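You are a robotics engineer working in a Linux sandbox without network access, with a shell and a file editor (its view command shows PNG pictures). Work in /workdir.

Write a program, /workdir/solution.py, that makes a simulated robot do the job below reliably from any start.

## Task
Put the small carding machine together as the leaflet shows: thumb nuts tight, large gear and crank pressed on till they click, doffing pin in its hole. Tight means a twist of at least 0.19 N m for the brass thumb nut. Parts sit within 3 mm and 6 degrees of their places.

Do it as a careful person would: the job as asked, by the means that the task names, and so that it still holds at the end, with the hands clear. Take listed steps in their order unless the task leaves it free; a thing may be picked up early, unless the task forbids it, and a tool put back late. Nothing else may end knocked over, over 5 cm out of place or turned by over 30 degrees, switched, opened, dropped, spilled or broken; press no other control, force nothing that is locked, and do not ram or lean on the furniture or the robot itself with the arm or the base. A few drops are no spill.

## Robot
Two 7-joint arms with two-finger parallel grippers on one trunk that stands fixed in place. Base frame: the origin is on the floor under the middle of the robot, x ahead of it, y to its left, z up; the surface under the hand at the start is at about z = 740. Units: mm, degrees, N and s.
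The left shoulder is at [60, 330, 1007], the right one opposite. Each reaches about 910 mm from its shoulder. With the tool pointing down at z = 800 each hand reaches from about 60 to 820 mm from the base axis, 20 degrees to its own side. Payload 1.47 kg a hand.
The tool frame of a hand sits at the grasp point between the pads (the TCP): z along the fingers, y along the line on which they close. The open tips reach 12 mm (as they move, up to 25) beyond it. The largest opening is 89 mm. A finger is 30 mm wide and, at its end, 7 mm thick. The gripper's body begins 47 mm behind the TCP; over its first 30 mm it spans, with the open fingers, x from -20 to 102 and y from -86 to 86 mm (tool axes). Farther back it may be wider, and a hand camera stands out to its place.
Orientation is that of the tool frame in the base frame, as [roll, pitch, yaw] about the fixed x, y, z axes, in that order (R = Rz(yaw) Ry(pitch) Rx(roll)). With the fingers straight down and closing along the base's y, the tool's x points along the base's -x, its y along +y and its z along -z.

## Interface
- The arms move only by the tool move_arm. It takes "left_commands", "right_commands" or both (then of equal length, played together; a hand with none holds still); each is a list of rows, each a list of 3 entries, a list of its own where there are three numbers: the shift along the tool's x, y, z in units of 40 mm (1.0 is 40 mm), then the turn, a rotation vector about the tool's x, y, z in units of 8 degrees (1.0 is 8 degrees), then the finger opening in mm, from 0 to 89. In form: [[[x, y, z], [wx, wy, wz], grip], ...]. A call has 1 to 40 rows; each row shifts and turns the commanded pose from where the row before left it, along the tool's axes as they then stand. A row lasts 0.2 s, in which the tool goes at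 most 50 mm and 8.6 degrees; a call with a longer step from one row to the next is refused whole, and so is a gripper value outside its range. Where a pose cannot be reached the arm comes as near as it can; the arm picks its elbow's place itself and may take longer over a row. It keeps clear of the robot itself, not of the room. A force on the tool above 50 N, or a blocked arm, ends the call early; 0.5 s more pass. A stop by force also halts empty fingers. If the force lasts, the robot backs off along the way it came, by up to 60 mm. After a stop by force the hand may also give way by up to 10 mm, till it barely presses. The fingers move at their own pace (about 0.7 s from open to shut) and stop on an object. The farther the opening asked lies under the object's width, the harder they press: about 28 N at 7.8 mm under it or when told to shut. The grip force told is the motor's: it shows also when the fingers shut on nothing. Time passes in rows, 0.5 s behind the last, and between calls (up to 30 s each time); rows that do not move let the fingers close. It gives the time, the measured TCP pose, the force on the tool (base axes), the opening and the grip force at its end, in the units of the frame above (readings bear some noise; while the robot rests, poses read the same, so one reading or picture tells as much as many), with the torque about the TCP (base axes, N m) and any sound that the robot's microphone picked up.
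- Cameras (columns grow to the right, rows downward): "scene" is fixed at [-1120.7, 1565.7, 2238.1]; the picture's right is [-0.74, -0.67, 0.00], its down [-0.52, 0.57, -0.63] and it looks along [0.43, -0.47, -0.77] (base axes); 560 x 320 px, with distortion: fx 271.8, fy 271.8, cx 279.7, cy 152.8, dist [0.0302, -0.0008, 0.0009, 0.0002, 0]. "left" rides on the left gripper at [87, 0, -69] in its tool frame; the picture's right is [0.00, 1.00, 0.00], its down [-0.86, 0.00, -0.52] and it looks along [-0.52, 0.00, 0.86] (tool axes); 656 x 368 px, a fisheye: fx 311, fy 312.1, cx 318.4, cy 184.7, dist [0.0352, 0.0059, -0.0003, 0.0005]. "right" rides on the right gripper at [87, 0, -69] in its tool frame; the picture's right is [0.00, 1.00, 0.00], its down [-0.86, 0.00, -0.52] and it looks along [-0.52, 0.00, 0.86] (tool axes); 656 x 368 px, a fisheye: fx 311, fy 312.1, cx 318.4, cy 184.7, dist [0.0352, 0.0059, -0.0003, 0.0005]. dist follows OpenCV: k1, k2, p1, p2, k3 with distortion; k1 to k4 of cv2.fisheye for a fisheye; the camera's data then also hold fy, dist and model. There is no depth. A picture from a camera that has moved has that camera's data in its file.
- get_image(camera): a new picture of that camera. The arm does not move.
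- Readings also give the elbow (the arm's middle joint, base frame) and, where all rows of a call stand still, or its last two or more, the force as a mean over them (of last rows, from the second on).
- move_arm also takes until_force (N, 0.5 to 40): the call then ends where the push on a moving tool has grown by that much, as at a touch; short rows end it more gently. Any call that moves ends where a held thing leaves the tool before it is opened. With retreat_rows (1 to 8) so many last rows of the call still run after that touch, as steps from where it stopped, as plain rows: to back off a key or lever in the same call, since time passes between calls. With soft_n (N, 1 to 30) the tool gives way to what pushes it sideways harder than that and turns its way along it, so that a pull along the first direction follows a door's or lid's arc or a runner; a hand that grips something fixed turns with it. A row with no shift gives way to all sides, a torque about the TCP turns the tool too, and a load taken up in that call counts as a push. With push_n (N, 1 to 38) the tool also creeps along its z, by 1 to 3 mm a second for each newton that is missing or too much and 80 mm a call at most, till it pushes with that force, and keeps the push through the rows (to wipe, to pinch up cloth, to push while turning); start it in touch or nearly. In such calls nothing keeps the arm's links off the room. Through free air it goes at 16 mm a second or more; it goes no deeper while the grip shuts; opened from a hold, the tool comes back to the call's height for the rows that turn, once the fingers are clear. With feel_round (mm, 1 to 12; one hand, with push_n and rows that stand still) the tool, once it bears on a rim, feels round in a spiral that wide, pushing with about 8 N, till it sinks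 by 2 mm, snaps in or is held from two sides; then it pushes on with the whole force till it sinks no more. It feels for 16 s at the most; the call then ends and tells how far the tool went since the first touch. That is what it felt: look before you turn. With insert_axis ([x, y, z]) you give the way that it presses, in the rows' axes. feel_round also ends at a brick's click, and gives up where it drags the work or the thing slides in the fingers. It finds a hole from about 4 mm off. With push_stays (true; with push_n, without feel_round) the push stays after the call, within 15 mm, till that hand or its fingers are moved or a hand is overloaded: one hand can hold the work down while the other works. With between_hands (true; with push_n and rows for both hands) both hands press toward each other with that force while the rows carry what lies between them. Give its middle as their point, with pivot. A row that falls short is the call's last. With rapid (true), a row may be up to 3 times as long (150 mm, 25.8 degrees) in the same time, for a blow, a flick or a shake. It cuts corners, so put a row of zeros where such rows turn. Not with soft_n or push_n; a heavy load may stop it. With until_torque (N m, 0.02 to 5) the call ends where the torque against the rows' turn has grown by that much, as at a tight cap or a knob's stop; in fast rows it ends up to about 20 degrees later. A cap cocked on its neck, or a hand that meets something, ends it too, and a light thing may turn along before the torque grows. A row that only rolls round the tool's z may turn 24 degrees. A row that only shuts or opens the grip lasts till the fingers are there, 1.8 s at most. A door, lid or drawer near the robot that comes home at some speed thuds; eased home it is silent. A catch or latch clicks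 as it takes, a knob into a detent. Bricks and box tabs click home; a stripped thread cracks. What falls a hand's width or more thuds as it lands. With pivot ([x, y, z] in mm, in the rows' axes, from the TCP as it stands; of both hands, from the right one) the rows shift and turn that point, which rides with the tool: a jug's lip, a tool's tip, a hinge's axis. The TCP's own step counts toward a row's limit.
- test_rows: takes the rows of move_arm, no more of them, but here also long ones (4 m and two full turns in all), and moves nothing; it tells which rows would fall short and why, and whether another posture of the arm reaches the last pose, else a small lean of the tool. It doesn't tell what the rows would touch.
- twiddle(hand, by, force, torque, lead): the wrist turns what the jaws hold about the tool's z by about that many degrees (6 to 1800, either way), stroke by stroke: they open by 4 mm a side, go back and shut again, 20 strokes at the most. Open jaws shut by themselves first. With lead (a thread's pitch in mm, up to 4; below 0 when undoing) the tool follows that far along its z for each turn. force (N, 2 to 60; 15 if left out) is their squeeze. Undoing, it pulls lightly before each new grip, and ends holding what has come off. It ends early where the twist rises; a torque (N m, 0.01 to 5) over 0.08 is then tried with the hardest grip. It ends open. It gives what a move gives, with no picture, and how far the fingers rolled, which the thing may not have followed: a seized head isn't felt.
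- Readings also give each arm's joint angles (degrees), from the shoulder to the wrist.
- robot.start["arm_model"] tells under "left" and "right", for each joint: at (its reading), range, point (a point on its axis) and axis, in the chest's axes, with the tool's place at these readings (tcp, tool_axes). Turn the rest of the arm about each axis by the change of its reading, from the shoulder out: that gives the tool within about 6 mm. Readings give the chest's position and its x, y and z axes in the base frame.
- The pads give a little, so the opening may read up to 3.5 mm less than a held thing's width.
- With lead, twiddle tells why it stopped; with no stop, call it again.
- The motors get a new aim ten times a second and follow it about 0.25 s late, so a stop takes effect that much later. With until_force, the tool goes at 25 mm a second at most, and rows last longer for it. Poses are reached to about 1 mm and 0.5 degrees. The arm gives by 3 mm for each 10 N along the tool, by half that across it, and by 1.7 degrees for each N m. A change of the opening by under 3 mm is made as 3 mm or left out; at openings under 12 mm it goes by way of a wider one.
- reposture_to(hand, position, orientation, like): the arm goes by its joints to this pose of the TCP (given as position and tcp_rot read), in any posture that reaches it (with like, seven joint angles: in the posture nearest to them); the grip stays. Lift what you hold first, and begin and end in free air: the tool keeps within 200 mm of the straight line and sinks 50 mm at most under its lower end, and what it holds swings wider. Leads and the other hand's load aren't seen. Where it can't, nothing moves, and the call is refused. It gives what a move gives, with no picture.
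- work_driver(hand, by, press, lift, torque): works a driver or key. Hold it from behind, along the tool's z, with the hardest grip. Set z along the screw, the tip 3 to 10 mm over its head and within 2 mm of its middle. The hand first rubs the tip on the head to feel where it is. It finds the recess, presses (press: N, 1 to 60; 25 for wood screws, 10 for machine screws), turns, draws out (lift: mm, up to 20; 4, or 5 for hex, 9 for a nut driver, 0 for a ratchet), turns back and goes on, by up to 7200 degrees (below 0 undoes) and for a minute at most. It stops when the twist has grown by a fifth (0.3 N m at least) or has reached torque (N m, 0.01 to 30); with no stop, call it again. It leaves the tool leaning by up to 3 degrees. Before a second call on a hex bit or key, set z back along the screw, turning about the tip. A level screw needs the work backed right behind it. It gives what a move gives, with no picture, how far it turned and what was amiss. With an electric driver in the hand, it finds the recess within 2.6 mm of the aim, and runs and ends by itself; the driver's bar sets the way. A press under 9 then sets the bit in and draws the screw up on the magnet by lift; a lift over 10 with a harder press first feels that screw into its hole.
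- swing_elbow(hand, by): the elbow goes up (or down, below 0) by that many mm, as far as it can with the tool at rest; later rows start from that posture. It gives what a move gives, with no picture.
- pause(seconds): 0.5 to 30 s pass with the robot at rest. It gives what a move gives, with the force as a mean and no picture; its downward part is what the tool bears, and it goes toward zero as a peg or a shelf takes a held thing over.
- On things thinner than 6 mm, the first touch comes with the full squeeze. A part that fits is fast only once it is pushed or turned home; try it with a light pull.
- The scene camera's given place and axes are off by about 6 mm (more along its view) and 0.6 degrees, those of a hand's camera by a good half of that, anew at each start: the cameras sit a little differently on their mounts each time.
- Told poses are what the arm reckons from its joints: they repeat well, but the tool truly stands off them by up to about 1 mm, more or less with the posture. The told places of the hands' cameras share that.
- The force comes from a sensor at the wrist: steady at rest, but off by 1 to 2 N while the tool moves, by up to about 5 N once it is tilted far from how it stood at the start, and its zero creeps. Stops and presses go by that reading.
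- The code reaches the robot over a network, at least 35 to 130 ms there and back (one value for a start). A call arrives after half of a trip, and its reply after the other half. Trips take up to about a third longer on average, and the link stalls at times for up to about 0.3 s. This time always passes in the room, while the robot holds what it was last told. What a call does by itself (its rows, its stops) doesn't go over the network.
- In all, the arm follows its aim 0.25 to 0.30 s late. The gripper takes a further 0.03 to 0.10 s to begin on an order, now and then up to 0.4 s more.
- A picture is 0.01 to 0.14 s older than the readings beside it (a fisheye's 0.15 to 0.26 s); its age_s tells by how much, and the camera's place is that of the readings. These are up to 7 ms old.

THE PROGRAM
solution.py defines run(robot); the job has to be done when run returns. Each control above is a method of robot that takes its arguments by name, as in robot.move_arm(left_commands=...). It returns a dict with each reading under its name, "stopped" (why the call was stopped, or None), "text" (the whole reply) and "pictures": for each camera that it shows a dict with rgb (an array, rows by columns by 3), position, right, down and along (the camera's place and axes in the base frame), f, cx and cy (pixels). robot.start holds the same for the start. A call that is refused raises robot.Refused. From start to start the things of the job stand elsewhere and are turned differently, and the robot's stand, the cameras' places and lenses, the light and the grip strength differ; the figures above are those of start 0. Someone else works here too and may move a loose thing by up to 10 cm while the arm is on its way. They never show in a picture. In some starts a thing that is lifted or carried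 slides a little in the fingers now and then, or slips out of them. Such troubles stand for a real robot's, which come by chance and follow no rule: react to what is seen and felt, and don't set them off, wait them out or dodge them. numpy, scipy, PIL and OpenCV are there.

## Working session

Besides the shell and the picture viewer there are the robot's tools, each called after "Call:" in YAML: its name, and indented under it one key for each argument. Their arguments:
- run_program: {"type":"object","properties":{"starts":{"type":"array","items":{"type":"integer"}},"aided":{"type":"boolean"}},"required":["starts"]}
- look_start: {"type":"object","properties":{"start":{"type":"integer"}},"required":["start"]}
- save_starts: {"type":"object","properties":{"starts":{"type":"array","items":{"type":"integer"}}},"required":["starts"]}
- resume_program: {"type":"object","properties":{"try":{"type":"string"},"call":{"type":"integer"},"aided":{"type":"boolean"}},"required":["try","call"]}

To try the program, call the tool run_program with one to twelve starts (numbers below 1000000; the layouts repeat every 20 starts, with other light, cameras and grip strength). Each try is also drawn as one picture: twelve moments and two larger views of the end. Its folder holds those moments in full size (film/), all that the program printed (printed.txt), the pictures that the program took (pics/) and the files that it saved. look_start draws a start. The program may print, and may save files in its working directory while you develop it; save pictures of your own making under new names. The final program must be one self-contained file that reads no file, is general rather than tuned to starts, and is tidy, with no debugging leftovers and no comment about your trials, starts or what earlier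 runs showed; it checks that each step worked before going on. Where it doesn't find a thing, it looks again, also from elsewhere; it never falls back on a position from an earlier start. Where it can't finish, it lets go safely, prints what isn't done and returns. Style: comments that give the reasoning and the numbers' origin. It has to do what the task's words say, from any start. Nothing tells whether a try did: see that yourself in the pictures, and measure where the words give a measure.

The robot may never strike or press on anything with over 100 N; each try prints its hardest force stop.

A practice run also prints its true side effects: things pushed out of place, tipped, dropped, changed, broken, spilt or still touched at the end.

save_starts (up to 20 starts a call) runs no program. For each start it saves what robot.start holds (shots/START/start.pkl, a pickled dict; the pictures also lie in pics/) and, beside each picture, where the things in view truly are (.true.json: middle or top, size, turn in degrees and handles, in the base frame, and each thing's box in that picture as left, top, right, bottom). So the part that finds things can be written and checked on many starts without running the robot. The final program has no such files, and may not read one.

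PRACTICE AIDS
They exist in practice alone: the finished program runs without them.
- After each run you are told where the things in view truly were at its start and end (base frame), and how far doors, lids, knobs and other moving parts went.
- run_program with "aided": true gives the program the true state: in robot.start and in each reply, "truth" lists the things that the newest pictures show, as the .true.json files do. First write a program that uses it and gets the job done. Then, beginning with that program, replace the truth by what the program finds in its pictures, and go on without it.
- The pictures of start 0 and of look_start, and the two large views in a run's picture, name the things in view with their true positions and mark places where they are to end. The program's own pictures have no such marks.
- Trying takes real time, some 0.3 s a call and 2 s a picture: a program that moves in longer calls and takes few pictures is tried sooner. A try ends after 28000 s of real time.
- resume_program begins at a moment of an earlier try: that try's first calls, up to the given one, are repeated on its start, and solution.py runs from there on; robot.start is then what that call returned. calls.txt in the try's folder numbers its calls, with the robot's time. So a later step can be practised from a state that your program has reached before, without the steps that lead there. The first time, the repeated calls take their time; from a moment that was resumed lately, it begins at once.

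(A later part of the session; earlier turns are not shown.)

```bash
cd /workdir && cat src/70_job.py
```

```text
# ----------------------------------------------------------------------------
# The job.
# ----------------------------------------------------------------------------

ATTEMPTS = 10  # for each step, counting the moves that only lay a part anew
REPEATS = 3  # of one and the same trouble
SEATED = 2.0  # mm short of its seat at which a part counts as home; the task allows 3
CLICK_TRAVEL = 6  # the same for a part that is yet to be pressed over its catch
TIGHT = 0.25  # N m: a third over what the task asks, and within what the fingers' friction gives
# Offsets along the frame's x and y at which a part that meets an edge is tried again: across the
# walls while it is still high, and all round once it is low enough for its grooves or studs.
LOW = 14
HIGH_HOPS = np.array([(0, y) for y in (1.5, -1.5, 3, -3, 4.5, -4.5)])
LOW_HOPS = np.array([(r * np.cos(a), r * np.sin(a)) for r, n in ((1.1, 6), (2.1, 10)) for a in np.arange(n) * 2 * np.pi / n])


class Assembler(Inspector):
    placed = None  # the part that is in its seat but not yet checked, and the move that brought it
    bracing = False

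    def close_on(self, arm, thing, grasp):
        """From the standoff, go gently to a grasp and close the fingers on the thing."""
        T = thing.T @ grasp.T
        self.failed.append((arm, T))
        arm.go(T @ shift(0, 0, -22), step=12)
        if arm.creep(T, 5, 4) and gap(arm.T, T)[0] > 2:
            raise Trouble(f"the fingers met something on their way to the {thing.kind.name}")
        # The pads centre the thing between them; along them, it stays where it lay.
        x, _, z = (inverse(arm.T) @ T)[:3, 3]
        arm.jaws(0)
        if not -3.5 < arm.width - grasp.width < 3 or arm.width < 1:
            raise Trouble(f"the fingers did not close on the {thing.kind.name}")
        self.failed.pop()
        arm.held, arm.grasp, arm.hold, arm.origin = thing, grasp, shift(x, 0, z) @ inverse(grasp.T), thing.T
        arm.way_out = Z

    def let_go(self, arm):
        arm.held = None
        arm.jaws(release_width(arm.grasp))
        arm.back_off(-STANDOFF * arm.T[:3, 2])

    def together(self, paths, **options):
        """Move hands at once, each through its poses; gives the reason if they were stopped."""
        rows = {f"{arm.side}_commands": arm.rows_through(poses) for arm, poses in paths.items()}
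        reply = self.robot.move_arm(**rows, **options)
        for arm in paths:
            arm.read(reply)
        return reply["stopped"]

    def carry_frame(self, places, force):
        """Both hands make the frame's own moves from wherever they are, so they don't work against each other."""
        for first in range(0, len(places) - 1, 40):
            start, *rest = places[first:first + 41]
            stopped = self.together({arm: [F @ inverse(start) @ arm.T for F in rest] for arm in self.arms}, until_force=force)
            if stopped:
                raise Trouble(f"the frame did not get through: {stopped}")

    def lower_frame(self):
        flat = standing(*self.frame.T[:2, 3], TABLE, heading(self.frame.T[:3, 0]))
        drops = {arm: (arm.T - flat @ inverse(arm.hold))[2, 3] + 1.5 for arm in self.arms if arm.held}
        self.together({arm: [moved(arm.T, -Z * drop * k / 10) for k in range(1, 11)] for arm, drop in drops.items()},
                      until_force=18)
        for arm in drops:
            self.let_go(arm)
        self.move_frame(flat)

    def place_frame(self):
        """Bring the frame to where it is built on. It weighs 18 N, which is more than one hand may carry."""
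        def stands_at(goal):
            return np.less(gap(goal, self.frame.T), (15, 6)).all() and self.frame.T[2, 3] < TABLE + 1.5

        self.sight_frame(self.frame_known_to or self.arms[0])
        goal = self.frame_place()
        if stands_at(goal):
            return True
        path, pair = self.plan_carry(goal)
        for arm in self.arms:
            self.park(arm)
        for arm, grasp in zip(self.arms, pair):
            arm.grip = grasp.width + FRAME_SPARE
            self.visit(arm, self.frame.T @ grasp.T @ shift(0, 0, -60))
            self.check_frame(arm.look())
        self.frame_known_to, start = None, self.frame.T
        for arm, grasp in zip(self.arms, pair):
            self.close_on(arm, self.frame, grasp)
        self.carry_frame([between(start, path[0], k / 8) for k in range(9)], 25)
        self.carry_frame(path, 18)
        self.lower_frame()
        self.sight_frame(self.arms[0])
        return stands_at(goal)

    def check_frame(self, picture):
        if agreement(FRAME, self.frame.T, [picture], self.others(self.frame)) < 0.25:
            self.frame_known_to = None
            raise Trouble("the frame is not where it was")

    def choose(self, seat):
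        """The loose part that is easiest to bring to this seat, and the arm for it."""
        if not self.loose(seat.name):
            self.survey_again()
        if not self.loose(seat.name):
            raise Trouble(f"no {seat.name} was found")
        plans = {thing: self.plan_direct(thing, seat) for thing in self.loose(seat.name)}
        thing = min(plans, key=lambda thing: plans[thing][1] - 5 * thing.worth)
        move, cost = plans[thing]
        return thing, move.arm if cost < REGRASP_COST + 3 else self.arms[int(thing.middle[1] < 0)]

    def fetch(self, seat):
        """Pick up a part for this seat; gives the move that it is held for."""
        thing, arm = self.choose(seat)
        for _ in range(3):
            self.sight_frame(arm)
            pictures = self.examine(arm, thing)
            if not pictures:
                self.things.remove(thing)
                raise Trouble(f"the {seat.name} is gone")
            move, _ = self.plan_next(thing, seat)
            if move is None:
                raise Trouble(f"no way was found to grip the {seat.name}")
            if move.arm is arm:
                break
            arm = move.arm
        else:
            self.sight_frame(arm)
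            pictures = []
        before = thing.T
        arm.grip = move.opening
        self.visit(arm, thing.T @ move.grasp.T @ shift(0, 0, -STANDOFF))
        picture = arm.look()
        if (not self.refit(thing, pictures + [picture]) or thing.kind.deviation(thing.T, before)[0] > 4
                or worth(thing.kind, thing.T, [picture], self.others(thing)) < 0.5 * thing.kind.sure):
            raise Trouble(f"the {seat.name} is not where it was")
        unladen = arm.force[2]
        self.close_on(arm, thing, move.grasp)
        if arm.creep(moved(arm.T, 35 * Z), 15, 5):
            arm.check_grip()
            raise Trouble(f"the {seat.name} is stuck")
        arm.load, arm.snapped = np.clip(unladen - arm.force[2], 0, 5), False
        return move

    def check_hold(self, arm):
        """Look how the part sits in the fingers; gives the picture. It can turn about the closing line and
        slide along the pads as well, but the more a fit has of that, the more clearly better it has to be."""
        thing, picture = arm.held, arm.look()
        pivot = arm.T @ shift(0, 0, finger_tip(arm.width) - 5)
        fits = [fit(thing.shape, thing.T, [picture], np.array([slide, 0.2, slide, 0.2, swivel, 0.2]), pivot,
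                    searches=int(swivel > 1)) for slide, swivel in ((0.5, 0.4), (0.5, 6), (3, 5))]
        scores = [agreement(thing.shape, T, [picture], within=2) for T in fits]
        if max(scores) < 0.42:
            raise Trouble(f"the {thing.kind.name} has shifted in the fingers")
        thing.T = fits[np.argmax(np.subtract(scores, (0, 0.06, 0.12)))]
        arm.hold = inverse(arm.T) @ thing.T
        picture.blinds.append(Thing(thing.shape, thing.T))
        return picture

    def lay_down(self, arm, goal):
        self.visit(arm, moved(goal, 35 * Z) @ inverse(arm.hold))
        arm.creep(moved(goal, -4 * Z) @ inverse(arm.hold), 3 + arm.load)
        self.let_go(arm)

    def put_back(self, arm):
        """The part may have swung round in the fingers, so all the way is gone by feel."""
        arm.creep(moved(arm.T, 40 * arm.way_out), 15, 5)
        arm.way_out, goal = Z, arm.origin @ inverse(arm.hold)
        above = moved(goal, Z * max(35, (arm.T - goal)[2, 3]))
        if arm.play(arm.rows(self.route(arm, above), 20, 5), until_force=8):
            raise Trouble(f"the {arm.held.kind.name} met something on its way back")
        arm.creep(moved(goal, -10 * Z), 4 + arm.load, 5)
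        self.let_go(arm)

    def brace(self, seat):
        """Set the left fingers against the far wall, in line with the push."""
        left = self.arms[0]
        left.grip = 50
        options = [self.frame.T @ down(seat.T[0, 3], 99, 88.5, yaw) for yaw in (90, -90)]
        T, _ = cheapest([(self.strain(left, T), T) for T in options],
                        lambda T: tightness(self.hand_room(left, T, left.grip, self.things)))
        if T is None:
            raise Trouble("there is no room to hold the frame")
        self.visit(left, T)
        self.bracing = True
        if not left.creep(moved(T, -20 * self.frame.T[:3, 1]), 3, 1.5):
            raise Trouble("the frame is not where it was")

    def unbrace(self):
        """The left arm gives under the push, so the frame may have slid by some mm."""
        self.bracing, self.frame_known_to = False, None
        self.arms[0].back_off(14 * self.frame.T[:3, 1])
        self.park(self.arms[0])

    def feel_in(self, arm, seat):
        way = self.frame.T[:3, :3] @ seat.way
        arm.play(arm.still(3), push_n=seat.push, feel_round=3, insert_axis=(-way @ arm.T[:3, :3]).tolist())

    def insert(self, seat, move):
        """Bring the held part to its seat, as far as it is to be brought in the fingers."""
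        arm = move.arm
        local, lead = inverse(self.frame.T) @ move.goal, seat.lead - seat.stop
        way = self.frame.T[:3, :3] @ seat.way
        home = CLICK_TRAVEL if seat.name in CLICKING else SEATED

        def tool(out, x=0, y=0):
            return moved(self.frame.T @ shift(x, y) @ local, way * out) @ inverse(arm.hold)

        def short():
            return (arm.T - tool(0))[:3, 3] @ way

        def press(*hop):
            """Till a part is low, nothing should take its weight."""
            if short() < LOW + 6 or not arm.creep(tool(LOW - 2, *hop), 3.5, 2):
                arm.creep(tool(-1.5, *hop), 4 + arm.load * way[2], 2)

        def hop_about(hops, low, high):
            """Gives the hop that was tried last, if any."""
            last = np.zeros(2)
            for hop in hops:
                if low < short() < high:
                    arm.go(tool(short() + 3, *hop), step=1.5)
                    press(*hop)
                    last = hop
            return last

        self.visit(arm, tool(lead + HOVER))
        arm.way_out = way
        for _ in range(2):
            self.check_frame(self.check_hold(arm))
            if self.strain(arm, tool(0)) == NEVER or self.hand_room(
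                    arm, tool(0), release_width(arm.grasp), self.others(arm.held)) < -1:
                raise Trouble(f"the {seat.name} has shifted in the fingers")
            arm.go(tool(lead + 6), step=6)
            press()
            if not seat.push:
                hop_about(LOW_HOPS + hop_about(HIGH_HOPS, LOW, lead + 4), SEATED, min(LOW, lead + 4))
            elif SEATED < short() < lead + 4 or seat.name in CLICKING:
                self.feel_in(arm, seat)
            arm.check_grip()
            if short() <= home:
                arm.held.seat, self.placed = pose(-seat.way * seat.stop) @ local, (arm.held, move)
                return
            arm.back_off(way * (lead + HOVER - short()))
        raise Trouble(f"the {seat.name} did not go in")

    def tighten(self, arm):
        """The thread's pitch is 1 mm, a nut takes some six turns, and a call's 20 strokes make over two."""
        arm.held = None
        for _ in range(4):
            stopped = arm.read(arm.robot.twiddle(hand=arm.side, by=1800, lead=1.0, torque=TIGHT))
            arm.grip = arm.width
            if stopped:
                break
        arm.back_off(-STANDOFF * arm.T[:3, 2])
        return "torque asked" in (stopped or "")

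    def press_home(self, arm, thing):
        """The pads' friction may not carry the whole push, so press on the hub's end with the shut fingers.
        A push fit takes up to 35 N."""
        axis, face = thing.T[:3, 2], apply(thing.T, (0, 0, thing.shape.holes[:, 3].max()))
        arm.jaws(0)
        edge = apply(arm.T, (15 * np.sign(-axis @ arm.T[:3, 0]), 0, finger_tip(0)))
        T = moved(arm.T, face - edge)
        arm.go(moved(T, 10 * axis), step=6)
        arm.creep(moved(T, -15 * axis), 4, 2)
        arm.play(arm.still(8), push_n=38)
        if not arm.snapped:
            arm.back_off(10 * axis)
            arm.creep(moved(arm.T, -45 * axis), 40, 1.5)
        arm.back_off(45 * axis)

    def fasten(self, seat):
        """Finish with the part that the fingers hold in its seat."""
        thing, (arm, *_) = self.placed
        if seat.name == "nut":
            thing.fast = self.tighten(arm)
            return
        self.let_go(arm)
        if seat.name in CLICKING and not arm.snapped:
            self.press_home(arm, thing)
        thing.fast = arm.snapped or seat.name not in CLICKING
        if self.bracing:
            self.unbrace()

    def take_hold_again(self, seat):
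        thing, move = self.placed
        if seat.way[1]:
            self.brace(seat)
        move.arm.grip = release_width(move.grasp) + 2
        self.visit(move.arm, thing.T @ move.grasp.T @ shift(0, 0, -STANDOFF))
        self.close_on(move.arm, thing, move.grasp)
        if seat.push:
            self.feel_in(move.arm, seat)

    def inspect(self, seat):
        """Look at the placed part; tells whether it is home and fast. It was felt to be in its seat, so a
        fit elsewhere has to be clearly better. A part that is not even on its way in is a loose thing again."""
        thing, (arm, *_) = self.placed
        self.sight_frame(arm)
        kind, others, way = thing.kind, self.others(thing), self.frame.T[:3, :3] @ seat.way
        thing.T = self.frame.T @ thing.seat
        pictures = self.views(arm, thing.middle, CLOSE_HEIGHT + 0.5 * kind.shape.radius + 20, (-35, 35))
        if seat.name == "crank":  # it swings with the drum
            thing.T = fit(CRANK, thing.T, pictures, np.array([0, 0, 0, 0, 0, 12]), thing.T, others)
            thing.seat = inverse(self.frame.T) @ thing.T
        near = fit(kind.shape, thing.T, pictures, np.array([0.7, 0.7, 0.5, 0.5, 0.5, 0.5]), others=others, searches=0)
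        far = settle(kind, thing.T, pictures, others)
        worths = [worth(kind, T, pictures, others) for T in (near, far)]
        found = far if worths[1] > worths[0] + 0.08 else near
        out = (apply(found, kind.shape.middle) - thing.middle) @ way
        in_line = max(worths) > 0.15 and np.less(kind.deviation(found, moved(thing.T, out * way)), (4.5, 8)).all()
        if in_line and out < 2.5 and thing.fast:
            self.placed = None
            return True
        if in_line and seat.push:
            thing.T = moved(thing.T, max(out, 0) * way)
            return False
        thing.T, thing.seat, self.placed = found, None, None
        raise Trouble(f"the {seat.name} does not sit right")

    def build(self, seat):
        """One try at a step; tells whether it is done."""
        if self.placed is None:
            move = self.fetch(seat)
            if not move.final:
                self.lay_down(move.arm, move.goal)
                return False
            if seat.way[1]:
                self.brace(seat)
            self.insert(seat, move)
        elif self.inspect(seat):
            return True
        else:
            self.take_hold_again(seat)
        self.fasten(seat)
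        return self.inspect(seat)

    def recover(self):
        """Put back what the hands still hold, draw them clear, and look for what has slipped out."""
        self.frame_known_to, slipped = None, []
        if self.bracing:
            self.unbrace()
        for arm in self.arms:
            if arm.held and (arm.empty or arm.held.seat is not None):
                slipped += [(arm, arm.held)] * (arm.held is not self.frame and arm.held.seat is None)
                arm.held = None
        if any(arm.held is self.frame for arm in self.arms):
            self.lower_frame()
        for arm in self.arms:
            if arm.held:
                self.put_back(arm)
            elif self.travel_room(arm, arm.T) < TRAVEL_ROOM:
                arm.jaws(max(arm.grip, arm.width + 6, 12))
                arm.creep(arm.T @ shift(0, 0, -STANDOFF), 10, 5)
        for arm, thing in slipped:
            thing.T = standing(*thing.middle[:2], TABLE) @ thing.kind.rests[0]
            self.engage(arm)
            if not self.look_round(arm, thing):
                self.things.remove(thing)

    def attempt(self, step):
        """Try a step till it is done."""
        troubles, troubled = collections.Counter(), False
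        for _ in range(ATTEMPTS):
            try:
                if troubled:
                    self.recover()
                troubled = False
                if step():
                    return
            except (Trouble, self.robot.Refused) as trouble:
                troubles[str(trouble)] += 1
                if troubles[str(trouble)] == REPEATS:
                    raise
                print(f"Trying again, as {trouble}.")
                troubled = True
        raise Trouble("it was tried too often")


def run(robot):
    job = Assembler(robot)
    steps = [("frame", job.place_frame)] + [(seat.name, functools.partial(job.build, seat)) for seat in SEATS]
    try:
        job.survey()
        while steps:
            job.attempt(steps[0][1])
            steps.pop(0)
        print("The carding machine is put together.")
    except (Trouble, robot.Refused) as trouble:
        print(f"Stopped, as {trouble}. Not done: {', '.join(name for name, _ in steps)}.")
    with contextlib.suppress(Trouble, robot.Refused):
        job.recover()
    for arm in job.arms:
        with contextlib.suppress(Trouble, robot.Refused):
            job.park(arm)
```

```bash
cd /workdir && cat src/65_looking.py src/50_arm.py src/27_kinds.py
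```

```text
# ----------------------------------------------------------------------------
# Looking: the survey, and closer looks at single things.
# ----------------------------------------------------------------------------

# Views of the left hand, as (x, y, yaw); the right one's are their mirror images. They look from all
# sides, which a camera's calibration needs. Those of a tray are from its middle.
OVERVIEW, OVERVIEW_Z = [(380, 250, 45), (480, 130, 90), (620, 240, 180), (480, 330, 270), (380, 300, 315)], 1130
TRAY_VIEWS = [(-30, 40, 270), (50, 0, 180), (-30, -70, 90), (-70, -20, 40)]
WIDE_HEIGHT, CLOSE_HEIGHT = 210, 70  # of the tool over what is looked at: all of the frame, or one part
TABLE_CORNERS = np.array([(150, -900), (1000, 900)])
GEAR_TRAY = {"drum", "roller", "small gear", "large gear", "crank"}  # packed in the right tray
LIKELY = 0.75  # the share of a kind's sure worth from which a thing is taken to be there


class Inspector(Bench):
    def visit(self, arm, goal):
        pace = 1 if not arm.held or arm.load < 2 else 0.4  # a heavy part is near the limit of the pads' friction
        arm.go(*self.route(arm, goal), step=45 * pace, spin=8 * pace)
        arm.raise_elbow()

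    def park(self, arm):
        """High up over its own side, where the other arm can pass below."""
        spot = down(300, 380 * arm.outward, 1250, 180)
        if gap(arm.T, spot)[0] > 10:
            self.visit(arm, spot)

    def engage(self, arm):
        self.park(self.arms[self.arms[0] is arm])

    def view(self, arm, point, yaw, height):
        self.visit(arm, self.viewpoint(arm, point, yaw, height))
        return arm.look()

    def views(self, arm, point, height, turns):
        """Pictures of a point, with the hand turned by so much from its easiest yaw; the nearest first."""
        easy = arm.easy_yaw(point)
        order = -1 if wrap(heading(-arm.T[:3, 0]) - easy) > 0 else 1
        return [self.view(arm, point, easy + angle, height) for angle in turns[::order]]

    def overview(self, arm):
        pictures = []
        for x, y, yaw in OVERVIEW:
            arm.go(down(x, y * arm.outward, OVERVIEW_Z, yaw * arm.outward))
            pictures.append(arm.look())
        arm.go(down(360, 330 * arm.outward, OVERVIEW_Z, 180))
        arm.tint = table_tint(pictures)
        for picture in pictures:
            picture.tint = arm.tint
        return pictures

    def survey(self):
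        """Find the trays, the frame and the room, calibrate the cameras on them, and find the parts."""
        for arm in self.arms:
            arm.straighten(down(400, 300 * arm.outward, OVERVIEW_Z, 180))
        shots = {arm: self.overview(arm) for arm in self.arms}
        overview = sum(shots.values(), [])
        trays = sorted(search(KINDS["tray"], 2, overview, *TABLE_CORNERS, []), key=lambda tray: -tray.T[1, 3])
        if len(trays) < 2:
            raise Trouble("the trays were not found")
        for arm, tray in zip(self.arms, trays):
            arm.mount = calibrate(shots[arm], [tray], [], 1)
        frames = search(KINDS["frame"], 1, overview, *TABLE_CORNERS, trays)
        if not frames:
            raise Trouble("the frame was not found")
        self.frame, self.trays, self.things = frames[0], trays, frames + trays
        self.room = Room(overview, self.things)
        for arm, tray in zip(self.arms, trays):
            self.engage(arm)
            shots[arm] += [self.view(arm, self.frame.T[:3, 3], 270 * arm.outward, 270)] + self.tray_views(arm, tray)
            for searches in 1, 0:
                arm.mount = calibrate(shots[arm], [tray, self.frame], self.things, searches)
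            self.frame_known_to = arm
        self.find_parts(shots)

    def tray_views(self, arm, tray):
        return [self.view(arm, tray.T[:3, 3] + (x, y * arm.outward, 0), yaw * arm.outward, WIDE_HEIGHT)
                for x, y, yaw in TRAY_VIEWS]

    def find_parts(self, shots):
        """Find all loose parts anew in each arm's pictures: round the tray they were packed in, else anywhere."""
        self.things = [thing for thing in self.things if thing.seat is not None or thing in (self.frame, *self.trays)]
        for everywhere in False, True:
            for name, kind in KINDS.items():
                count = kind.count - sum(thing.kind is kind for thing in self.things)
                if count:
                    side = name in GEAR_TRAY
                    pictures, middle = shots[self.arms[side]], self.trays[side].T[:2, 3]
                    where = (sum(shots.values(), []), self.room.low, self.room.high) if everywhere else (
                        pictures, middle - 260, middle + 260)
                    self.things += [thing for thing in search(kind, count, *where, self.things)
                                    if thing.worth > LIKELY * kind.sure]

    def survey_again(self):
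        shots = {}
        for arm, tray in zip(self.arms, self.trays):
            self.engage(arm)
            self.visit(arm, down(400, 300 * arm.outward, OVERVIEW_Z, 180))
            shots[arm] = (self.overview(arm) + self.views(arm, self.frame.T[:3, 3], WIDE_HEIGHT, (-85, 85))
                          + self.tray_views(arm, tray))
        self.fit_frame(self.arms[1], shots[self.arms[1]])
        self.find_parts(shots)

    def fit_frame(self, arm, pictures):
        """Fit the frame where it was; else search it round there, and at last allow for its lying on
        something. Tells whether it was found."""
        frame, others = self.frame, self.others(self.frame)
        flat = np.array([5, 5, 0, 0, 0, 2])
        for searching, slack in (False, flat), (True, flat), (False, flat + (0, 0, 6, 2, 2, 0)):
            middle = frame.T[:2, 3]
            for found in search(frame.kind, 1, pictures, middle - 150, middle + 150, self.trays) if searching else ():
                self.move_frame(found.T)
            for _ in range(2):
                self.move_frame(fit(FRAME, frame.T, pictures, slack, others=others))
            frame.worth = worth(frame.kind, frame.T, pictures, others)
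            if frame.worth > frame.kind.sure:
                self.frame_known_to = arm
                return True
        return False

    def sight_frame(self, arm):
        """The arms' told poses differ by up to 2 mm, so each finds the frame for itself. Opposite
        views cancel what error is left in the camera's place."""
        if self.frame_known_to is not arm:
            self.engage(arm)
            pictures = self.views(arm, self.frame.T[:3, 3], WIDE_HEIGHT, (-85, 85))
            if not self.fit_frame(arm, pictures) and not self.fit_frame(
                    arm, pictures + self.views(arm, self.frame.T[:3, 3], 330, (-110, 0, 110))):
                raise Trouble("the frame was not found")

    def refit(self, thing, pictures, around=0):
        """Fit a loose thing where it was; if that is in doubt, search it so far round there. Tells
        whether it was found."""
        kind, others, middle = thing.kind, self.others(thing), thing.middle[:2]
        T = settle(kind, thing.T, pictures, others)
        best = Thing(kind.shape, T, kind, worth(kind, T, pictures, others))
        if around and (best.worth < kind.sure or angle_between(T[2, :3], kind.rests[0][2, :3]) > 60):
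            best, = search(kind, 1, pictures, middle - around, middle + around, others, [best])
        if best.worth < LIKELY * kind.sure:
            return False
        thing.T, thing.worth = kind.levelled(best.T), best.worth
        return True

    def look_round(self, arm, thing):
        """Seek a thing that has been moved or has fallen; tells whether it was found."""
        return self.refit(thing, self.views(arm, thing.middle * (1, 1, 0) + TABLE * Z, WIDE_HEIGHT, (-100, 0, 100)), 170)

    def examine(self, arm, thing):
        """Close pictures that show a thing where it is now known to lie; none if it is gone."""
        for _ in range(2):
            middle = thing.middle
            pictures = self.views(arm, middle, CLOSE_HEIGHT + thing.top - middle[2] + 0.3 * thing.shape.radius, (-35, 35))
            if self.refit(thing, pictures, 30):
                return pictures
            if not self.look_round(arm, thing):
                break
        return None
# ----------------------------------------------------------------------------
# The arms.
# ----------------------------------------------------------------------------

# From robot.start["arm_model"]: the links' lengths and how far each is bent off its own axis,
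# and the wrist joint's place behind the TCP and beside the tool's axis.
UPPER_ARM, UPPER_BEND, FOREARM, FOREARM_BEND = 297.7, np.radians(10.2), 351.2, np.radians(12.7)
HAND_LENGTH, WRIST_OFFSET = 247.0, 76.0

SINK_STEP = 15  # mm a row downward: a stop comes 0.25 s late, and the arm is as stiff as 3 N/mm

Posture = collections.namedtuple("Posture", "joints elbow wrist reached")


class Trouble(Exception):
    """A step did not go as it should."""


class Arm:
    def __init__(self, robot, side):
        self.robot, self.side = robot, side
        self.outward = 1 if side == "left" else -1
        self.shoulder = np.array([60.0, 330.0 * self.outward, 1007.0])
        self.tint = None
        self.grip = 89.0
        self.held = None  # the thing in the fingers,
        self.hold = None  # its pose in the tool frame,
        self.grasp = None  # how it was taken,
        self.origin = None  # where from,
        self.load = 0.0  # its weight,
        self.way_out = Z  # and the direction that frees it
        self.snapped = False  # whether it has been heard to click home
        self.read(robot.start)
        camera = robot.start["pictures"][side]
        axes = Rotation.from_matrix(np.transpose([camera["right"], camera["down"], camera["along"]])).as_matrix()
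        self.mount = inverse(self.T) @ pose(camera["position"], axes)

    def read(self, reply):
        def reading(name):
            return reply[f"{self.side}_{name}"]
        self.T = pose(reading("position"), Rotation.from_euler("xyz", reading("tcp_rot"), degrees=True).as_matrix())
        self.force, self.torque = np.array(reading("ft_force")), np.array(reading("wrist_torque"))
        self.width, self.squeeze = reading("width"), reading("grip_force")
        self.joints = np.array(reading("joint angles"))
        self.snapped |= bool(re.search("heard.*(snap|click)", reply.get("text", "")))
        if self.held:
            self.held.T = self.T @ self.hold
        return reply["stopped"]

    def posture(self, T):
        """The posture for a tool pose, or for an array of them, with the elbow upright over the line
        from shoulder to wrist. The wrist's offset depends on where the forearm comes from, hence
        the few rounds."""
        x, z, tcp = T[..., :3, 0], T[..., :3, 2], T[..., :3, 3]
        offset = unit(np.cross(z, np.cross(tcp - self.shoulder + 300 * Z * z[..., 2:], z)))
        for _ in range(5):
            wrist = tcp - HAND_LENGTH * z - WRIST_OFFSET * offset
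            way = wrist - self.shoulder
            reach = np.linalg.norm(way, axis=-1)
            span, slope = np.clip(reach, 150, UPPER_ARM + FOREARM - 1), np.arccos(way[..., 2] / reach)
            upper = slope - np.arccos((span ** 2 + UPPER_ARM ** 2 - FOREARM ** 2) / (2 * span * UPPER_ARM))
            fore = slope + np.arccos((span ** 2 + FOREARM ** 2 - UPPER_ARM ** 2) / (2 * span * FOREARM)) + FOREARM_BEND
            out = unit(way * (1, 1, 0))
            upper_axis, fore_axis = (out * np.sin(a)[..., None] + Z * np.cos(a)[..., None] for a in (upper, fore))
            hinge = unit(np.cross(fore_axis, z))
            offset = np.cross(z, hinge)
        q = np.stack([heading(out), np.degrees(upper - UPPER_BEND), 0 * upper, np.degrees(fore - upper + UPPER_BEND),
                      angle_about(fore_axis, np.cross(Z, out), hinge), angle_between(fore_axis, z),
                      angle_about(z, offset, x)], -1)
        q[..., ::2] *= -self.outward
        return Posture(q, self.shoulder + UPPER_ARM * upper_axis, wrist, (reach > 165) & (reach < UPPER_ARM + FOREARM - 6))

    def axes_at(self, q):
        """The tool's orientation at these joint angles."""
        signed = np.where(np.arange(7) % 2, q, -self.outward * np.asarray(q)) + (0, 0, 0, 0, 0, 0, 180)
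        return functools.reduce(np.matmul, map(turn, (Z, Y, Z, Y, Z, Y, Z), signed))[:3, :3]

    def path(self, A, B, step, spin):
        """Poses from A to B, at most step and spin apart. Large turns go the way round that the
        last joint allows."""
        distance, angle = gap(A, B)
        a, b = self.posture(np.array([A, B])).joints
        if abs(a[6] - b[6]) > 120 and angle > 15:
            half = pose((A[:3, 3] + B[:3, 3]) / 2, self.axes_at((a + b) / 2))
            return self.path(A, half, step, spin) + self.path(half, B, step, spin)
        count = 1 + int(max(distance / step, angle / spin, (A[2, 3] - B[2, 3]) / SINK_STEP))
        return [between(A, B, (k + 1) / count) for k in range(count)]

    def rows(self, goals, step, spin):
        poses = []
        for start, goal in zip([self.T, *goals], goals):
            poses += self.path(start, goal, step, spin) + [goal]  # the row of rest keeps corners sharp
        return self.rows_through(poses)

    def rows_through(self, poses):
        steps = [inverse(A) @ B for A, B in zip([self.T, *poses], poses)]
        return [[(D[:3, 3] / 40).tolist(), (rotation_vector(D) / 8).tolist(), self.grip] for D in steps]

    def still(self, count=1):
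        return [[[0, 0, 0], [0, 0, 0], self.grip]] * count

    def play(self, rows, **options):
        """Run the rows; gives the reason if they were stopped."""
        for first in range(0, len(rows), 40):
            stopped = self.read(self.robot.move_arm(**{f"{self.side}_commands": rows[first:first + 40]}, **options))
            if stopped:
                return stopped
        return None

    def go(self, *goals, step=45, spin=8):
        """Move through free air. Rows add up small errors, so a long way may need a second go."""
        stopped = self.play(self.rows(goals, step, spin))
        if not stopped and 2 < gap(self.T, goals[-1])[0] < 15:
            stopped = self.play(self.rows(goals[-1:], step, spin))
        distance, angle = gap(self.T, goals[-1])
        if stopped or distance > 4 or angle > 3:
            raise Trouble(f"the {self.side} arm did not get through: {stopped or 'out of reach'}")

    def back_off(self, by):
        """After a push the arm's aim lies some way beyond its pose, so the first go may fall short."""
        goal = moved(self.T, by)
        self.play(self.rows([goal], 12, 8))
        if gap(self.T, goal)[0] > 2:
            self.go(goal, step=12)

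    def straighten(self, T):
        """Go to T by the joints, so as to arrive with the elbow upright."""
        angles = Rotation.from_matrix(T[:3, :3]).as_euler("xyz", degrees=True)
        self.read(self.robot.reposture_to(hand=self.side, position=T[:3, 3].tolist(), orientation=angles.tolist(),
                                          like=self.posture(T).joints.tolist()))

    def raise_elbow(self):
        """The arm lets its elbow drift sideways, toward the wall too; the third joint shows it."""
        if abs(self.joints[2]) > 30:
            self.read(self.robot.swing_elbow(hand=self.side, by=150))

    def creep(self, goal, force=4, step=3):
        """Move gently till the goal or a touch; tells whether it touched."""
        return bool(self.play(self.rows([goal], step, 2), until_force=force))

    @property
    def empty(self):
        """Whether the fingers have closed past what they took. The pads give by up to 3.5 mm."""
        return self.width < max(self.grasp.width - 3.5, 1)

    def check_grip(self):
        if self.empty:
            raise Trouble(f"the {self.held.kind.name} has left the fingers")

    def jaws(self, width):
        self.grip = float(np.clip(width, 0, 89))
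        self.play(self.still(2))

    def rest(self, seconds=0.5):
        self.read(self.robot.pause(seconds=seconds))

    def look(self):
        data = self.robot.get_image(camera=self.side)["pictures"][self.side]
        return Picture(data, self.T, self.width, self.mount, self.tint)

    def easy_yaw(self, point):
        """The yaw of a hand that points down at this point with its last joint in the middle."""
        return heading(self.shoulder - point)
# A surface's ranges of hue (degrees: 0 is red, 90 yellow), saturation and lightness (natural logs
# of channel ratios), after the cast of camera and light is taken out by the table's colour.
Paint = collections.namedtuple("Paint", "hue saturation lightness")
ANY_HUE = (-180, 180)
GREEN = Paint((115, 150), (0.08, 0.2), (-0.6, 0.4))
BRONZE = Paint((45, 63), (0.4, 1.7), (-1.3, 0.4))
BRASS = Paint((69, 95), (0.25, 1.5), (-0.9, 1))
WOOD = Paint((50, 65), (0.25, 0.9), (-0.9, 0.5))
BROWN = Paint((30, 46), (0.18, 0.55), (-1.2, 0.1))
ORANGE = Paint((38, 62), (0.7, 2.2), (-1.3, 0.4))
RUST = Paint((29, 39), (0.4, 0.85), (-0.9, 0.2))
RED = Paint((10, 26), (0.45, 1.3), (-1.3, 0.3))
WHITE = Paint(ANY_HUE, (0, 0.1), (0.3, 2))
SLATE = Paint(ANY_HUE, (0, 0.08), (-1, -0.27))
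BLACK = Paint(ANY_HUE, (0, 0.4), (-2.5, -0.8))


class Kind:
    """A kind of thing. count: how many there are; sure: a worth in pictures that wrong poses don't
    reach; paint: what it is sought by, and painted the piece that bears it; telling: the piece that
    shows which way round it lies; rests: the ways it can lie, the usual one first; floors: the heights
    it can lie at (table, a tray's floor, its rim or chocks); period: the turn about z after which it
    looks the same (0 if round); flips: whether it does so upside down."""

    def __init__(self, name, count, shape, sure, paint=None, painted=None, telling=None, rests=(),
                 floors=(0, 6, 13), period=360, flips=False):
        self.name, self.count, self.shape, self.sure, self.floors, self.period = name, count, shape, sure, floors, period
        self.paint, self.painted, self.telling = paint, painted or shape, telling
        self.rests = [moved(R, -Z * apply(R, shape.skin)[:, 2].min()) for R in rests or [np.eye(4)]]
        self.flat_rests = [R for R in self.rests if np.abs(R[2, :3]).max() > 0.99]
        self.sides = [np.eye(4)] + [pose(shape.middle) @ turn(X, 180) @ pose(-shape.middle)] * flips
        # What lies on its round side is carried without rolling it over.
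        step = period or (15 if self.rests[0][2, 2] > 0.5 else 360)
        self.twins = [turn(Z, angle) @ side for angle in range(0, 360, step) for side in self.sides]

    def deviation(self, A, B):
        """Distance and angle between two poses, leaving out turns that change nothing."""
        distance = np.linalg.norm(apply(A, self.shape.middle) - apply(B, self.shape.middle))
        if self.period:
            return distance, min(gap(A @ S, B)[1] for S in self.twins)
        return distance, min(angle_between((A @ S)[:3, 2], B[:3, 2]) for S in self.sides)

    def levelled(self, T):
        """T laid flat, if it is as near to that as a fit can tell."""
        middle = pose(apply(T, self.shape.middle))
        ups = [(R @ S)[2, :3] for R in self.flat_rests for S in self.twins] if self.period else [
            np.sign(T[2, 2]) * Z, unit(T[2, :3] * (1, 1, 0))]
        up = T[:3, :3] @ max(ups, key=lambda up: up @ T[2, :3])
        tilt = angle_between(up, Z)
        if tilt > 5 or np.radians(tilt) * self.shape.radius > 1.5:
            return T
        return middle @ swing(up, Z) @ inverse(middle) @ T


def tipped(axis, *angles):
    return [turn(axis, angle) for angle in angles]


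def rod(radius, z0, z1, x=0):
    return Shape(rods=[(x, 0, radius, z0, z1)], step=1.5)


KINDS = {kind.name: kind for kind in [
    Kind("tray", 2, TRAY, 0.42, floors=[0], period=180),
    Kind("frame", 1, FRAME, 0.5, floors=[0]),
    Kind("drum", 1, DRUM, 0.42, RUST, rod(49.5, -45, 45), rod(3.8, 82, 108), tipped(X, 90, 32), [8], 0),
    Kind("large gear", 1, LARGE_GEAR, 0.5, ORANGE, rests=tipped(X, 0, 155), period=0),
    Kind("small gear", 1, SMALL_GEAR, 0.55, ORANGE, rests=tipped(X, 0, 180, 132, 25), period=0),
    Kind("roller", 1, ROLLER, 0.42, SLATE, rod(18, -45, 45), rod(3.8, 81, 93), tipped(X, 90), [8], 0),
    Kind("crank", 1, CRANK, 0.5, WOOD, rod(8, 10, 55, 52), rests=tipped(X, 0, 90, -90), floors=[4]),
    Kind("pan", 1, PAN, 0.5, WHITE, Shape(PAN.boxes[:1])),
    Kind("brush", 1, BRUSH, 0.55, WHITE, Shape(BRUSH.boxes[:1]), rests=tipped(Y, 0, 90, 180), period=180),
    Kind("rail", 2, RAIL, 0.53, BROWN, rests=tipped(X, 0, 25, 90), period=180, flips=True),
    Kind("rack", 1, RACK, 0.52, WOOD, floors=[6], period=180),
    Kind("pin", 1, PIN, 0.42, RED, rod(7.5, 58, 118), rests=tipped(X, 0, 90), floors=[5], period=0),
    Kind("post", 2, POST, 0.45, BLACK, rod(6.9, 10.5, 60), rests=tipped(X, 0, 90), floors=[20, 3], period=0, flips=True),
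    Kind("nut", 4, NUT, 0.57, BRASS, rests=tipped(X, 0, 25, 50, 90, 180), floors=[0, 6], period=0),
    Kind("block", 4, BLOCK, 0.49, BRONZE, rests=tipped(X, 0, 90, 180) + tipped(Y, 90), floors=[0, 6], period=180)]}
```

```bash
cd /workdir && cat tmp/p.py dev/par.sh tmp/cs.py dev/ed.py dev/l.sh; ls dev; cat dev/debug.py
```

```text
exec(open('dev/lib.py').read())
import time,types
def bench(i,place=True):
    st=pickle.load(open(f'shots/{i}/start.pkl','rb')); b=Assembler(types.SimpleNamespace(start=st)); c=pickle.load(open(f'tmp/full{i}.pkl','rb'))
    for a in b.arms: a.T=down(300,380*a.outward,1250,180)
    b.things=[Thing(KINDS[k].shape,KINDS[k].levelled(T),KINDS[k],w) for k,T,w in c['things']]; b.frame=b.things[0]; b.trays=b.things[1:3]
    b.room=Room.__new__(Room); b.room.__dict__.update(c['room'])
    if place: b.frame.T=b.frame_place()
    return b
if __name__=='__main__' and len(sys.argv)>1:
  for i in map(int,sys.argv[1:]):
    b=bench(i,False); out=[]; t0=time.time()
    G=b.frame_place(); out.append(f'{b.frame.T[:2,3].round()} {heading(b.frame.T[:3,0]):.0f}>{G[:2,3].round()} {heading(G[:3,0]):.0f}')
    if not np.less(gap(G,b.frame.T),(15,6)).all():
        try: b.plan_carry(G)
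        except Trouble: out.append('NOCARRY')
    b.frame.T=G
    for seat in SEATS:
        plans=[(b.plan_direct(t,seat),t) for t in b.loose(seat.name)]
        (m,c),t=min(plans,key=lambda p:p[0][1])
        for k in range(3):
            t1=time.time(); m,c=b.plan_next(t,seat)
            if m and m.final: out.append(f'{seat.name[:2]}{m.arm.side[0]}{c:.0f}' if c>4.5 or k or (m.arm.side=='right')!=(seat.name[:2] in 'drrosmlacr') else '.'); break
            out.append(f'{seat.name[:2].upper()}[t{angle_between(t.T[2,:3],t.kind.rests[0][2,:3]):.0f}'+(f' {m.arm.side[0]}{c:.0f} {tilt_of(t.T@m.grasp.T):.0f}>{tilt_of(m.goal@m.grasp.T):.0f} {m.goal[0,3]:.0f},{m.goal[1,3]:.0f}' if m else ' NONE')+f' {time.time()-t1:.0f}s]')
            if not m: break
            t.T=m.goal
        t.seat=seat.T; b.move_frame(b.frame.T)
    print(i,' '.join(out).replace('. ','.'),round(time.time()-t0),flush=True)
#!/bin/bash
# par.sh script : runs it on the 20 layouts, two at a time
export OMP_NUM_THREADS=1 OPENBLAS_NUM_THREADS=1
python3 $1 0 1 2 3 4 5 6 7 8 9 > tmp/o1 2>&1 & python3 $1 10 11 12 13 14 15 16 17 18 19 > tmp/o2 2>&1; wait; cat tmp/o1 tmp/o2
import sys; A=sys.argv[1:]; sys.argv=sys.argv[:1]
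exec(open('tmp/p.py').read().split("if __name__")[0])
ims=[]
for a in A:
    i,name=a.split(':'); i=int(i); b=bench(i,False); L,R,_=dataset(i); c=pickle.load(open(f'tmp/full{i}.pkl','rb'))
    for P,m in zip((L,R),c['mounts']): [p.remount(m) for p in P]
    T=b.loose(name)
    def odd(t): return angle_between(t.T[2,:3],t.kind.rests[0][2,:3])
    print(i,name,'room',b.room.low,[(t.middle.round().tolist(),round(odd(t))) for t in T], 'tray',b.trays[0].T[:2,3].round(),round(heading(b.trays[0].T[:3,0])))
    t=max(T,key=odd) if i!=9 else min(T,key=lambda t:clearance(t.shape,t.T,[o for o in b.others(t) if o.kind.name!='tray'],50))
    for p in best_views(L+R,t.middle,b.others(t),2):
        p.rgb=p.raw; u=p.project(t.middle); h=45 if name!='rail' else 120
        ims.append(overlay(p,[(t.shape,t.T)],crop=(u[0]-h,u[1]-h,2*h,2*h),size=320)); cv2.putText(ims[-1],a,(4,14),0,.5,(0,0,255),2)
sheet(ims,'tmp/a.png',4)
def sub(f,a,b,n=1):
    f='/workdir/'+(f if '/' in f else __import__('glob').glob(f'/workdir/src/{f}*')[0][9:]); s=open(f).read(); assert s.count(a)>=1,(f,a); assert n==0 or s.count(a)==n,(f,a,s.count(a)); open(f,'w').write(s.replace(a,b))
def cut(f,a,b,new):
    """replace from the start of a up to (not including) b"""
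    f=__import__('glob').glob(f'/workdir/src/{f}*')[0]; s=open(f).read(); i=s.index(a); j=s.index(b,i+1) if b else len(s); open(f,'w').write(s[:i]+new+s[j:])
#!/bin/bash
# l.sh RUN FROM TO : log lines between two call numbers, compact
f=$(ls -d /workdir/runs/$1*|head -1)/log.txt
awk -v a=$2 -v b=$3 '{ if (match($0,/^  #[0-9]+/)) n=substr($0,4,RLENGTH-3)+0; if (n>=a && n<=b) print }' $f | sed -e 's/move_ [a-z_]*=/mv/' -e 's/; the commanded pose is now the measured one//' -e 's/ (\(left\|right\) hand)//' -e 's/\.0\b//g' | if [ -z "$4" ]; then sed -e 's/ M \[[^]]*\]//' -e 's/ ely -*[0-9]*//' | grep -v ' image '; else cat; fi | cut -c1-${W:-230}
armx.py
ba.py
base.py
build.py
cam.py
debug.py
e1.py
e2.py
e3.py
e4.py
e5.py
e6.py
e7.py
e8.py
ed.py
l.sh
lib.py
par.sh
s1.py
s2.py
v.py
x.py
# ---- development only ----
import pickle as _pk, base64 as _b64, time as _time, zlib as _zl, traceback as _tb
_LOG=open('log.txt','w'); _PICS=open('pics.stream','wb'); _N=[globals().get('_N0',0)]; _NP=[0]; _JOB=[]; _T0=_time.time()
def _f(x):
    if isinstance(x,np.ndarray) and x.shape==(4,4): return f'<{np.round(x[:3,3],1).tolist()} hx{heading(x[:3,0]):.1f} z{np.round(x[:3,2],3).tolist()}>'
    if isinstance(x,(np.ndarray,float,np.floating)): return np.round(x,2).tolist()
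    if isinstance(x,(list,tuple)) and x and isinstance(x[0],(float,np.floating)): return np.round(x,2).tolist()
    return x
def log(*a): print(' '.join(str(_f(x)) for x in a).replace(', ',','),file=_LOG,flush=True)
class _Spy:
    def __init__(s,robot):
        s._r=robot; s.start=robot.start; s.Refused=robot.Refused
        if _STATE: s.start=dict(robot.pause(seconds=0.5)); _N[0]+=1; s.start['pictures']={k:dict(right=X,down=Y,along=Z,position=X) for k in('left','right')}
    def __getattr__(s,name):
        def call(**k):
            _N[0]+=1
            try: r=getattr(s._r,name)(**k)
            except s.Refused as e: log(f'  #{_N[0]} {name} REFUSED',e); raise
            side=k.get('hand') or k.get('camera') or ('right' if 'right_commands' in k and 'left_commands' not in k else 'left' if 'left_commands' in k else getattr(s,'_side') if '_side' in s.__dict__ else 'left')
            s._side=side
            opts={a:(len(b) if 'commands' in a else _f(b)) for a,b in k.items() if a not in('hand','camera','position','orientation','like','insert_axis')}
            extra=[l for l in r['text'].split('\n') if l and not l.startswith(('left_','right_','chest','t:','stops so far')) and 'joints allow' not in l]
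            if name in('get_image',): log(f'  #{_N[0]} image {side} P{_NP[0]}',r.get(side+'_position'))
            elif side+'_position' in r: log(f'  #{_N[0]} t{r["t"]:.0f} {side[0]} {name[:5]}',*[f'{a[:7]}={b}' for a,b in opts.items()],r[side+'_position'],r[side+'_tcp_rot'],'F',r[side+'_ft_force'],'M',r[side+'_wrist_torque'],'w',r[side+'_width'],r[side+'_grip_force'],'q',[round(q) for q in r[side+'_joint angles']],'ely',round(r[side+'_elbow'][1]),*[e.replace('stopped in row','STOP').replace('the force on the tool changed by as much as was asked; the commanded pose now lies on the row','touch').replace("'s line, as far along as the tool got",'')[:260] for e in extra])
            else: log(f'  #{_N[0]} {name}',*extra)
            if 'left_commands' in k and 'right_commands' in k: log('        r',r['right_position'],r['right_tcp_rot'],'F',r['right_ft_force'],'M',r['right_wrist_torque'],'w',r['right_width'],'q',[round(q) for q in r['right_joint angles']],'ely',round(r['right_elbow'][1]))
            return r
        return call
def _spylook(s):
    data=s.robot.get_image(camera=s.side)['pictures'][s.side]; c=dict(data); c['rgb']=cv2.imencode('.png',data['rgb'])[1]; j=_JOB[0]
    c.update(tcp=(s.T[:3,3],s.T[:3,:3]),hand=s.side,width=s.width,v2=1,mount=s.mount,tint=s.tint,call=_N[0],things=[(t.kind.name,t.T,t.seat is not None) for t in j.things],held=j.things.index(s.held) if s.held in j.things else None)
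    _pk.dump(c,_PICS); _PICS.flush(); p=Picture(data,s.T,s.width,s.mount,s.tint); p.number=_NP[0]; _NP[0]+=1
    return p
Arm.look=_spylook
def checkpoint(job,step):
    st=dict(things=[(t.kind.name,t.T,t.seat,t.worth) for t in job.things],room=job.room.__dict__,known=job.frame_known_to and job.frame_known_to.side,
        arms={a.side:dict(mount=a.mount,grip=a.grip,tint=a.tint) for a in job.arms},step=step,call=_N[0])
    _pk.dump(st,open(f'state_{_N[0]}.pkl','wb')); log(f'== STEP {step} {"frame" if step==0 else "end" if step>len(SEATS) else SEATS[step-1].name} call {_N[0]} real {_time.time()-_T0:.0f} cpu {_time.process_time():.0f}')
def restore(job,st):
    job.things=[]
    for n,T,seat,w in st['things']: t=Thing(KINDS[n].shape,T,KINDS[n],w); t.seat=seat; job.things.append(t)
    job.frame,job.trays=job.things[0],job.things[1:3]; job.room=Room.__new__(Room); job.room.__dict__.update(st['room'])
    for a in job.arms:
        a.__dict__.update(st['arms'][a.side])
        if a.mount[0,3]<50: a.mount=pose((87,0,-69),Rotation.from_euler('xyz',(-31.13,0,90),degrees=True).as_matrix())@a.mount
    job.frame_known_to={a.side:a for a in job.arms}.get(st['known']); return st['step']
def _trace(cls,name,after,before=None):
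    f=getattr(cls,name)
    def g(s,*a,**k):
        b=before(s,*a) if before else None; r=f(s,*a,**k); after(s,r,b,*a); return r
    setattr(cls,name,g)
def _d(A,B): return np.r_[A[:3,3]-B[:3,3],rotation_vector(A@inverse(B))].round(1)
_trace(Inspector,'refit',lambda s,r,b,t,P,*a: log('refit',t.kind.name,r,t.T,'by',_d(t.T,b),'w',t.worth,[worth(t.kind,t.T,[p],s.others(t)) for p in P]),lambda s,t,*a:t.T)
_trace(Inspector,'fit_frame',lambda s,r,b,arm,P: log('frame',arm.side,r,s.frame.T,'by',_d(s.frame.T,b),'w',s.frame.worth),lambda s,*a:s.frame.T)
_trace(Inspector,'find_parts',lambda s,r,b,*a: [log('found',t.kind.name,t.T,t.worth) for t in s.things if t.seat is None]+[log('mount',a.mount[:3,3],Rotation.from_matrix(a.mount[:3,:3]).as_euler('xyz',degrees=True)) for a in s.arms]+[log('room',s.room.low,s.room.high,s.room.foot.min())])
def _hold(s,r,b,arm):
    D=arm.hold@inverse(b); p=[0,0,finger_tip(arm.width)-5]; bl=r.blinds.pop(); ag=[agreement(arm.held.shape,arm.T@h,[r],within=2) for h in (b,arm.hold)]; r.blinds.append(bl)
    log('hold',arm.held.kind.name,apply(D,p)-p,rotation_vector(D),'agree',ag,'frame',agreement(FRAME,s.frame.T,[r],s.others(s.frame)))
_trace(Assembler,'check_hold',_hold,lambda s,arm:arm.hold)
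_trace(Assembler,'fetch',lambda s,r,b,seat: log('fetched',seat.name,r.arm.side,'final',r.final,'tilt',tilt_of(r.arm.T),'goal',r.goal))
_ins=Assembler.insert
def _insert(s,seat,move):
    arm=move.arm; rd=arm.read; last=[None]
    def read(reply):
        r=rd(reply)
        if arm.held:
            d=_d(inverse(s.frame.T)@arm.held.T,inverse(s.frame.T)@move.goal)
            if np.linalg.norm(d[:3])<seat.lead+12: log('     rel',d)
        return r
    arm.read=read
    try: return _ins(s,seat,move)
    finally: del arm.read
Assembler.insert=_insert
_conf=Assembler.inspect
def _confirm(s,seat):
    global worth
    w=worth; t=s.placed[0]
    def spy(k,T,P,o):
        v=w(k,T,P,o)
        if k is t.kind: log('confirm',k.name,_d(inverse(s.frame.T)@T,t.seat),'w',v)
        return v
    worth=spy
    try: return _conf(s,seat)
    finally: worth=w
Assembler.inspect=_confirm
_print=print
def print(*a,**k):
    if 'file' in k: return _print(*a,**k)
    log('!!',*a); _print(f'#{_N[0]}',*[str(x)[:150] for x in a])
def run(robot):
    robot=_Spy(robot); job=Assembler(robot); _JOB.append(job)
    steps=[job.place_frame]+[functools.partial(job.build,seat) for seat in SEATS]; k=0
    try:
        if _STATE: k=restore(job,_pk.loads(_zl.decompress(_b64.b64decode(_STATE))))
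        else: job.survey()
        while k<min(len(steps),globals().get('_UNTIL',99)):
            checkpoint(job,k); job.attempt(steps[k]); k+=1
        checkpoint(job,k); print('done',k)
        for a in job.arms: job.park(a)
    except (Trouble,robot.Refused) as e: print('STOPPED at step',k,e)
    except Exception: log(_tb.format_exc()); print('CRASH',_tb.format_exc()[-140:])
```

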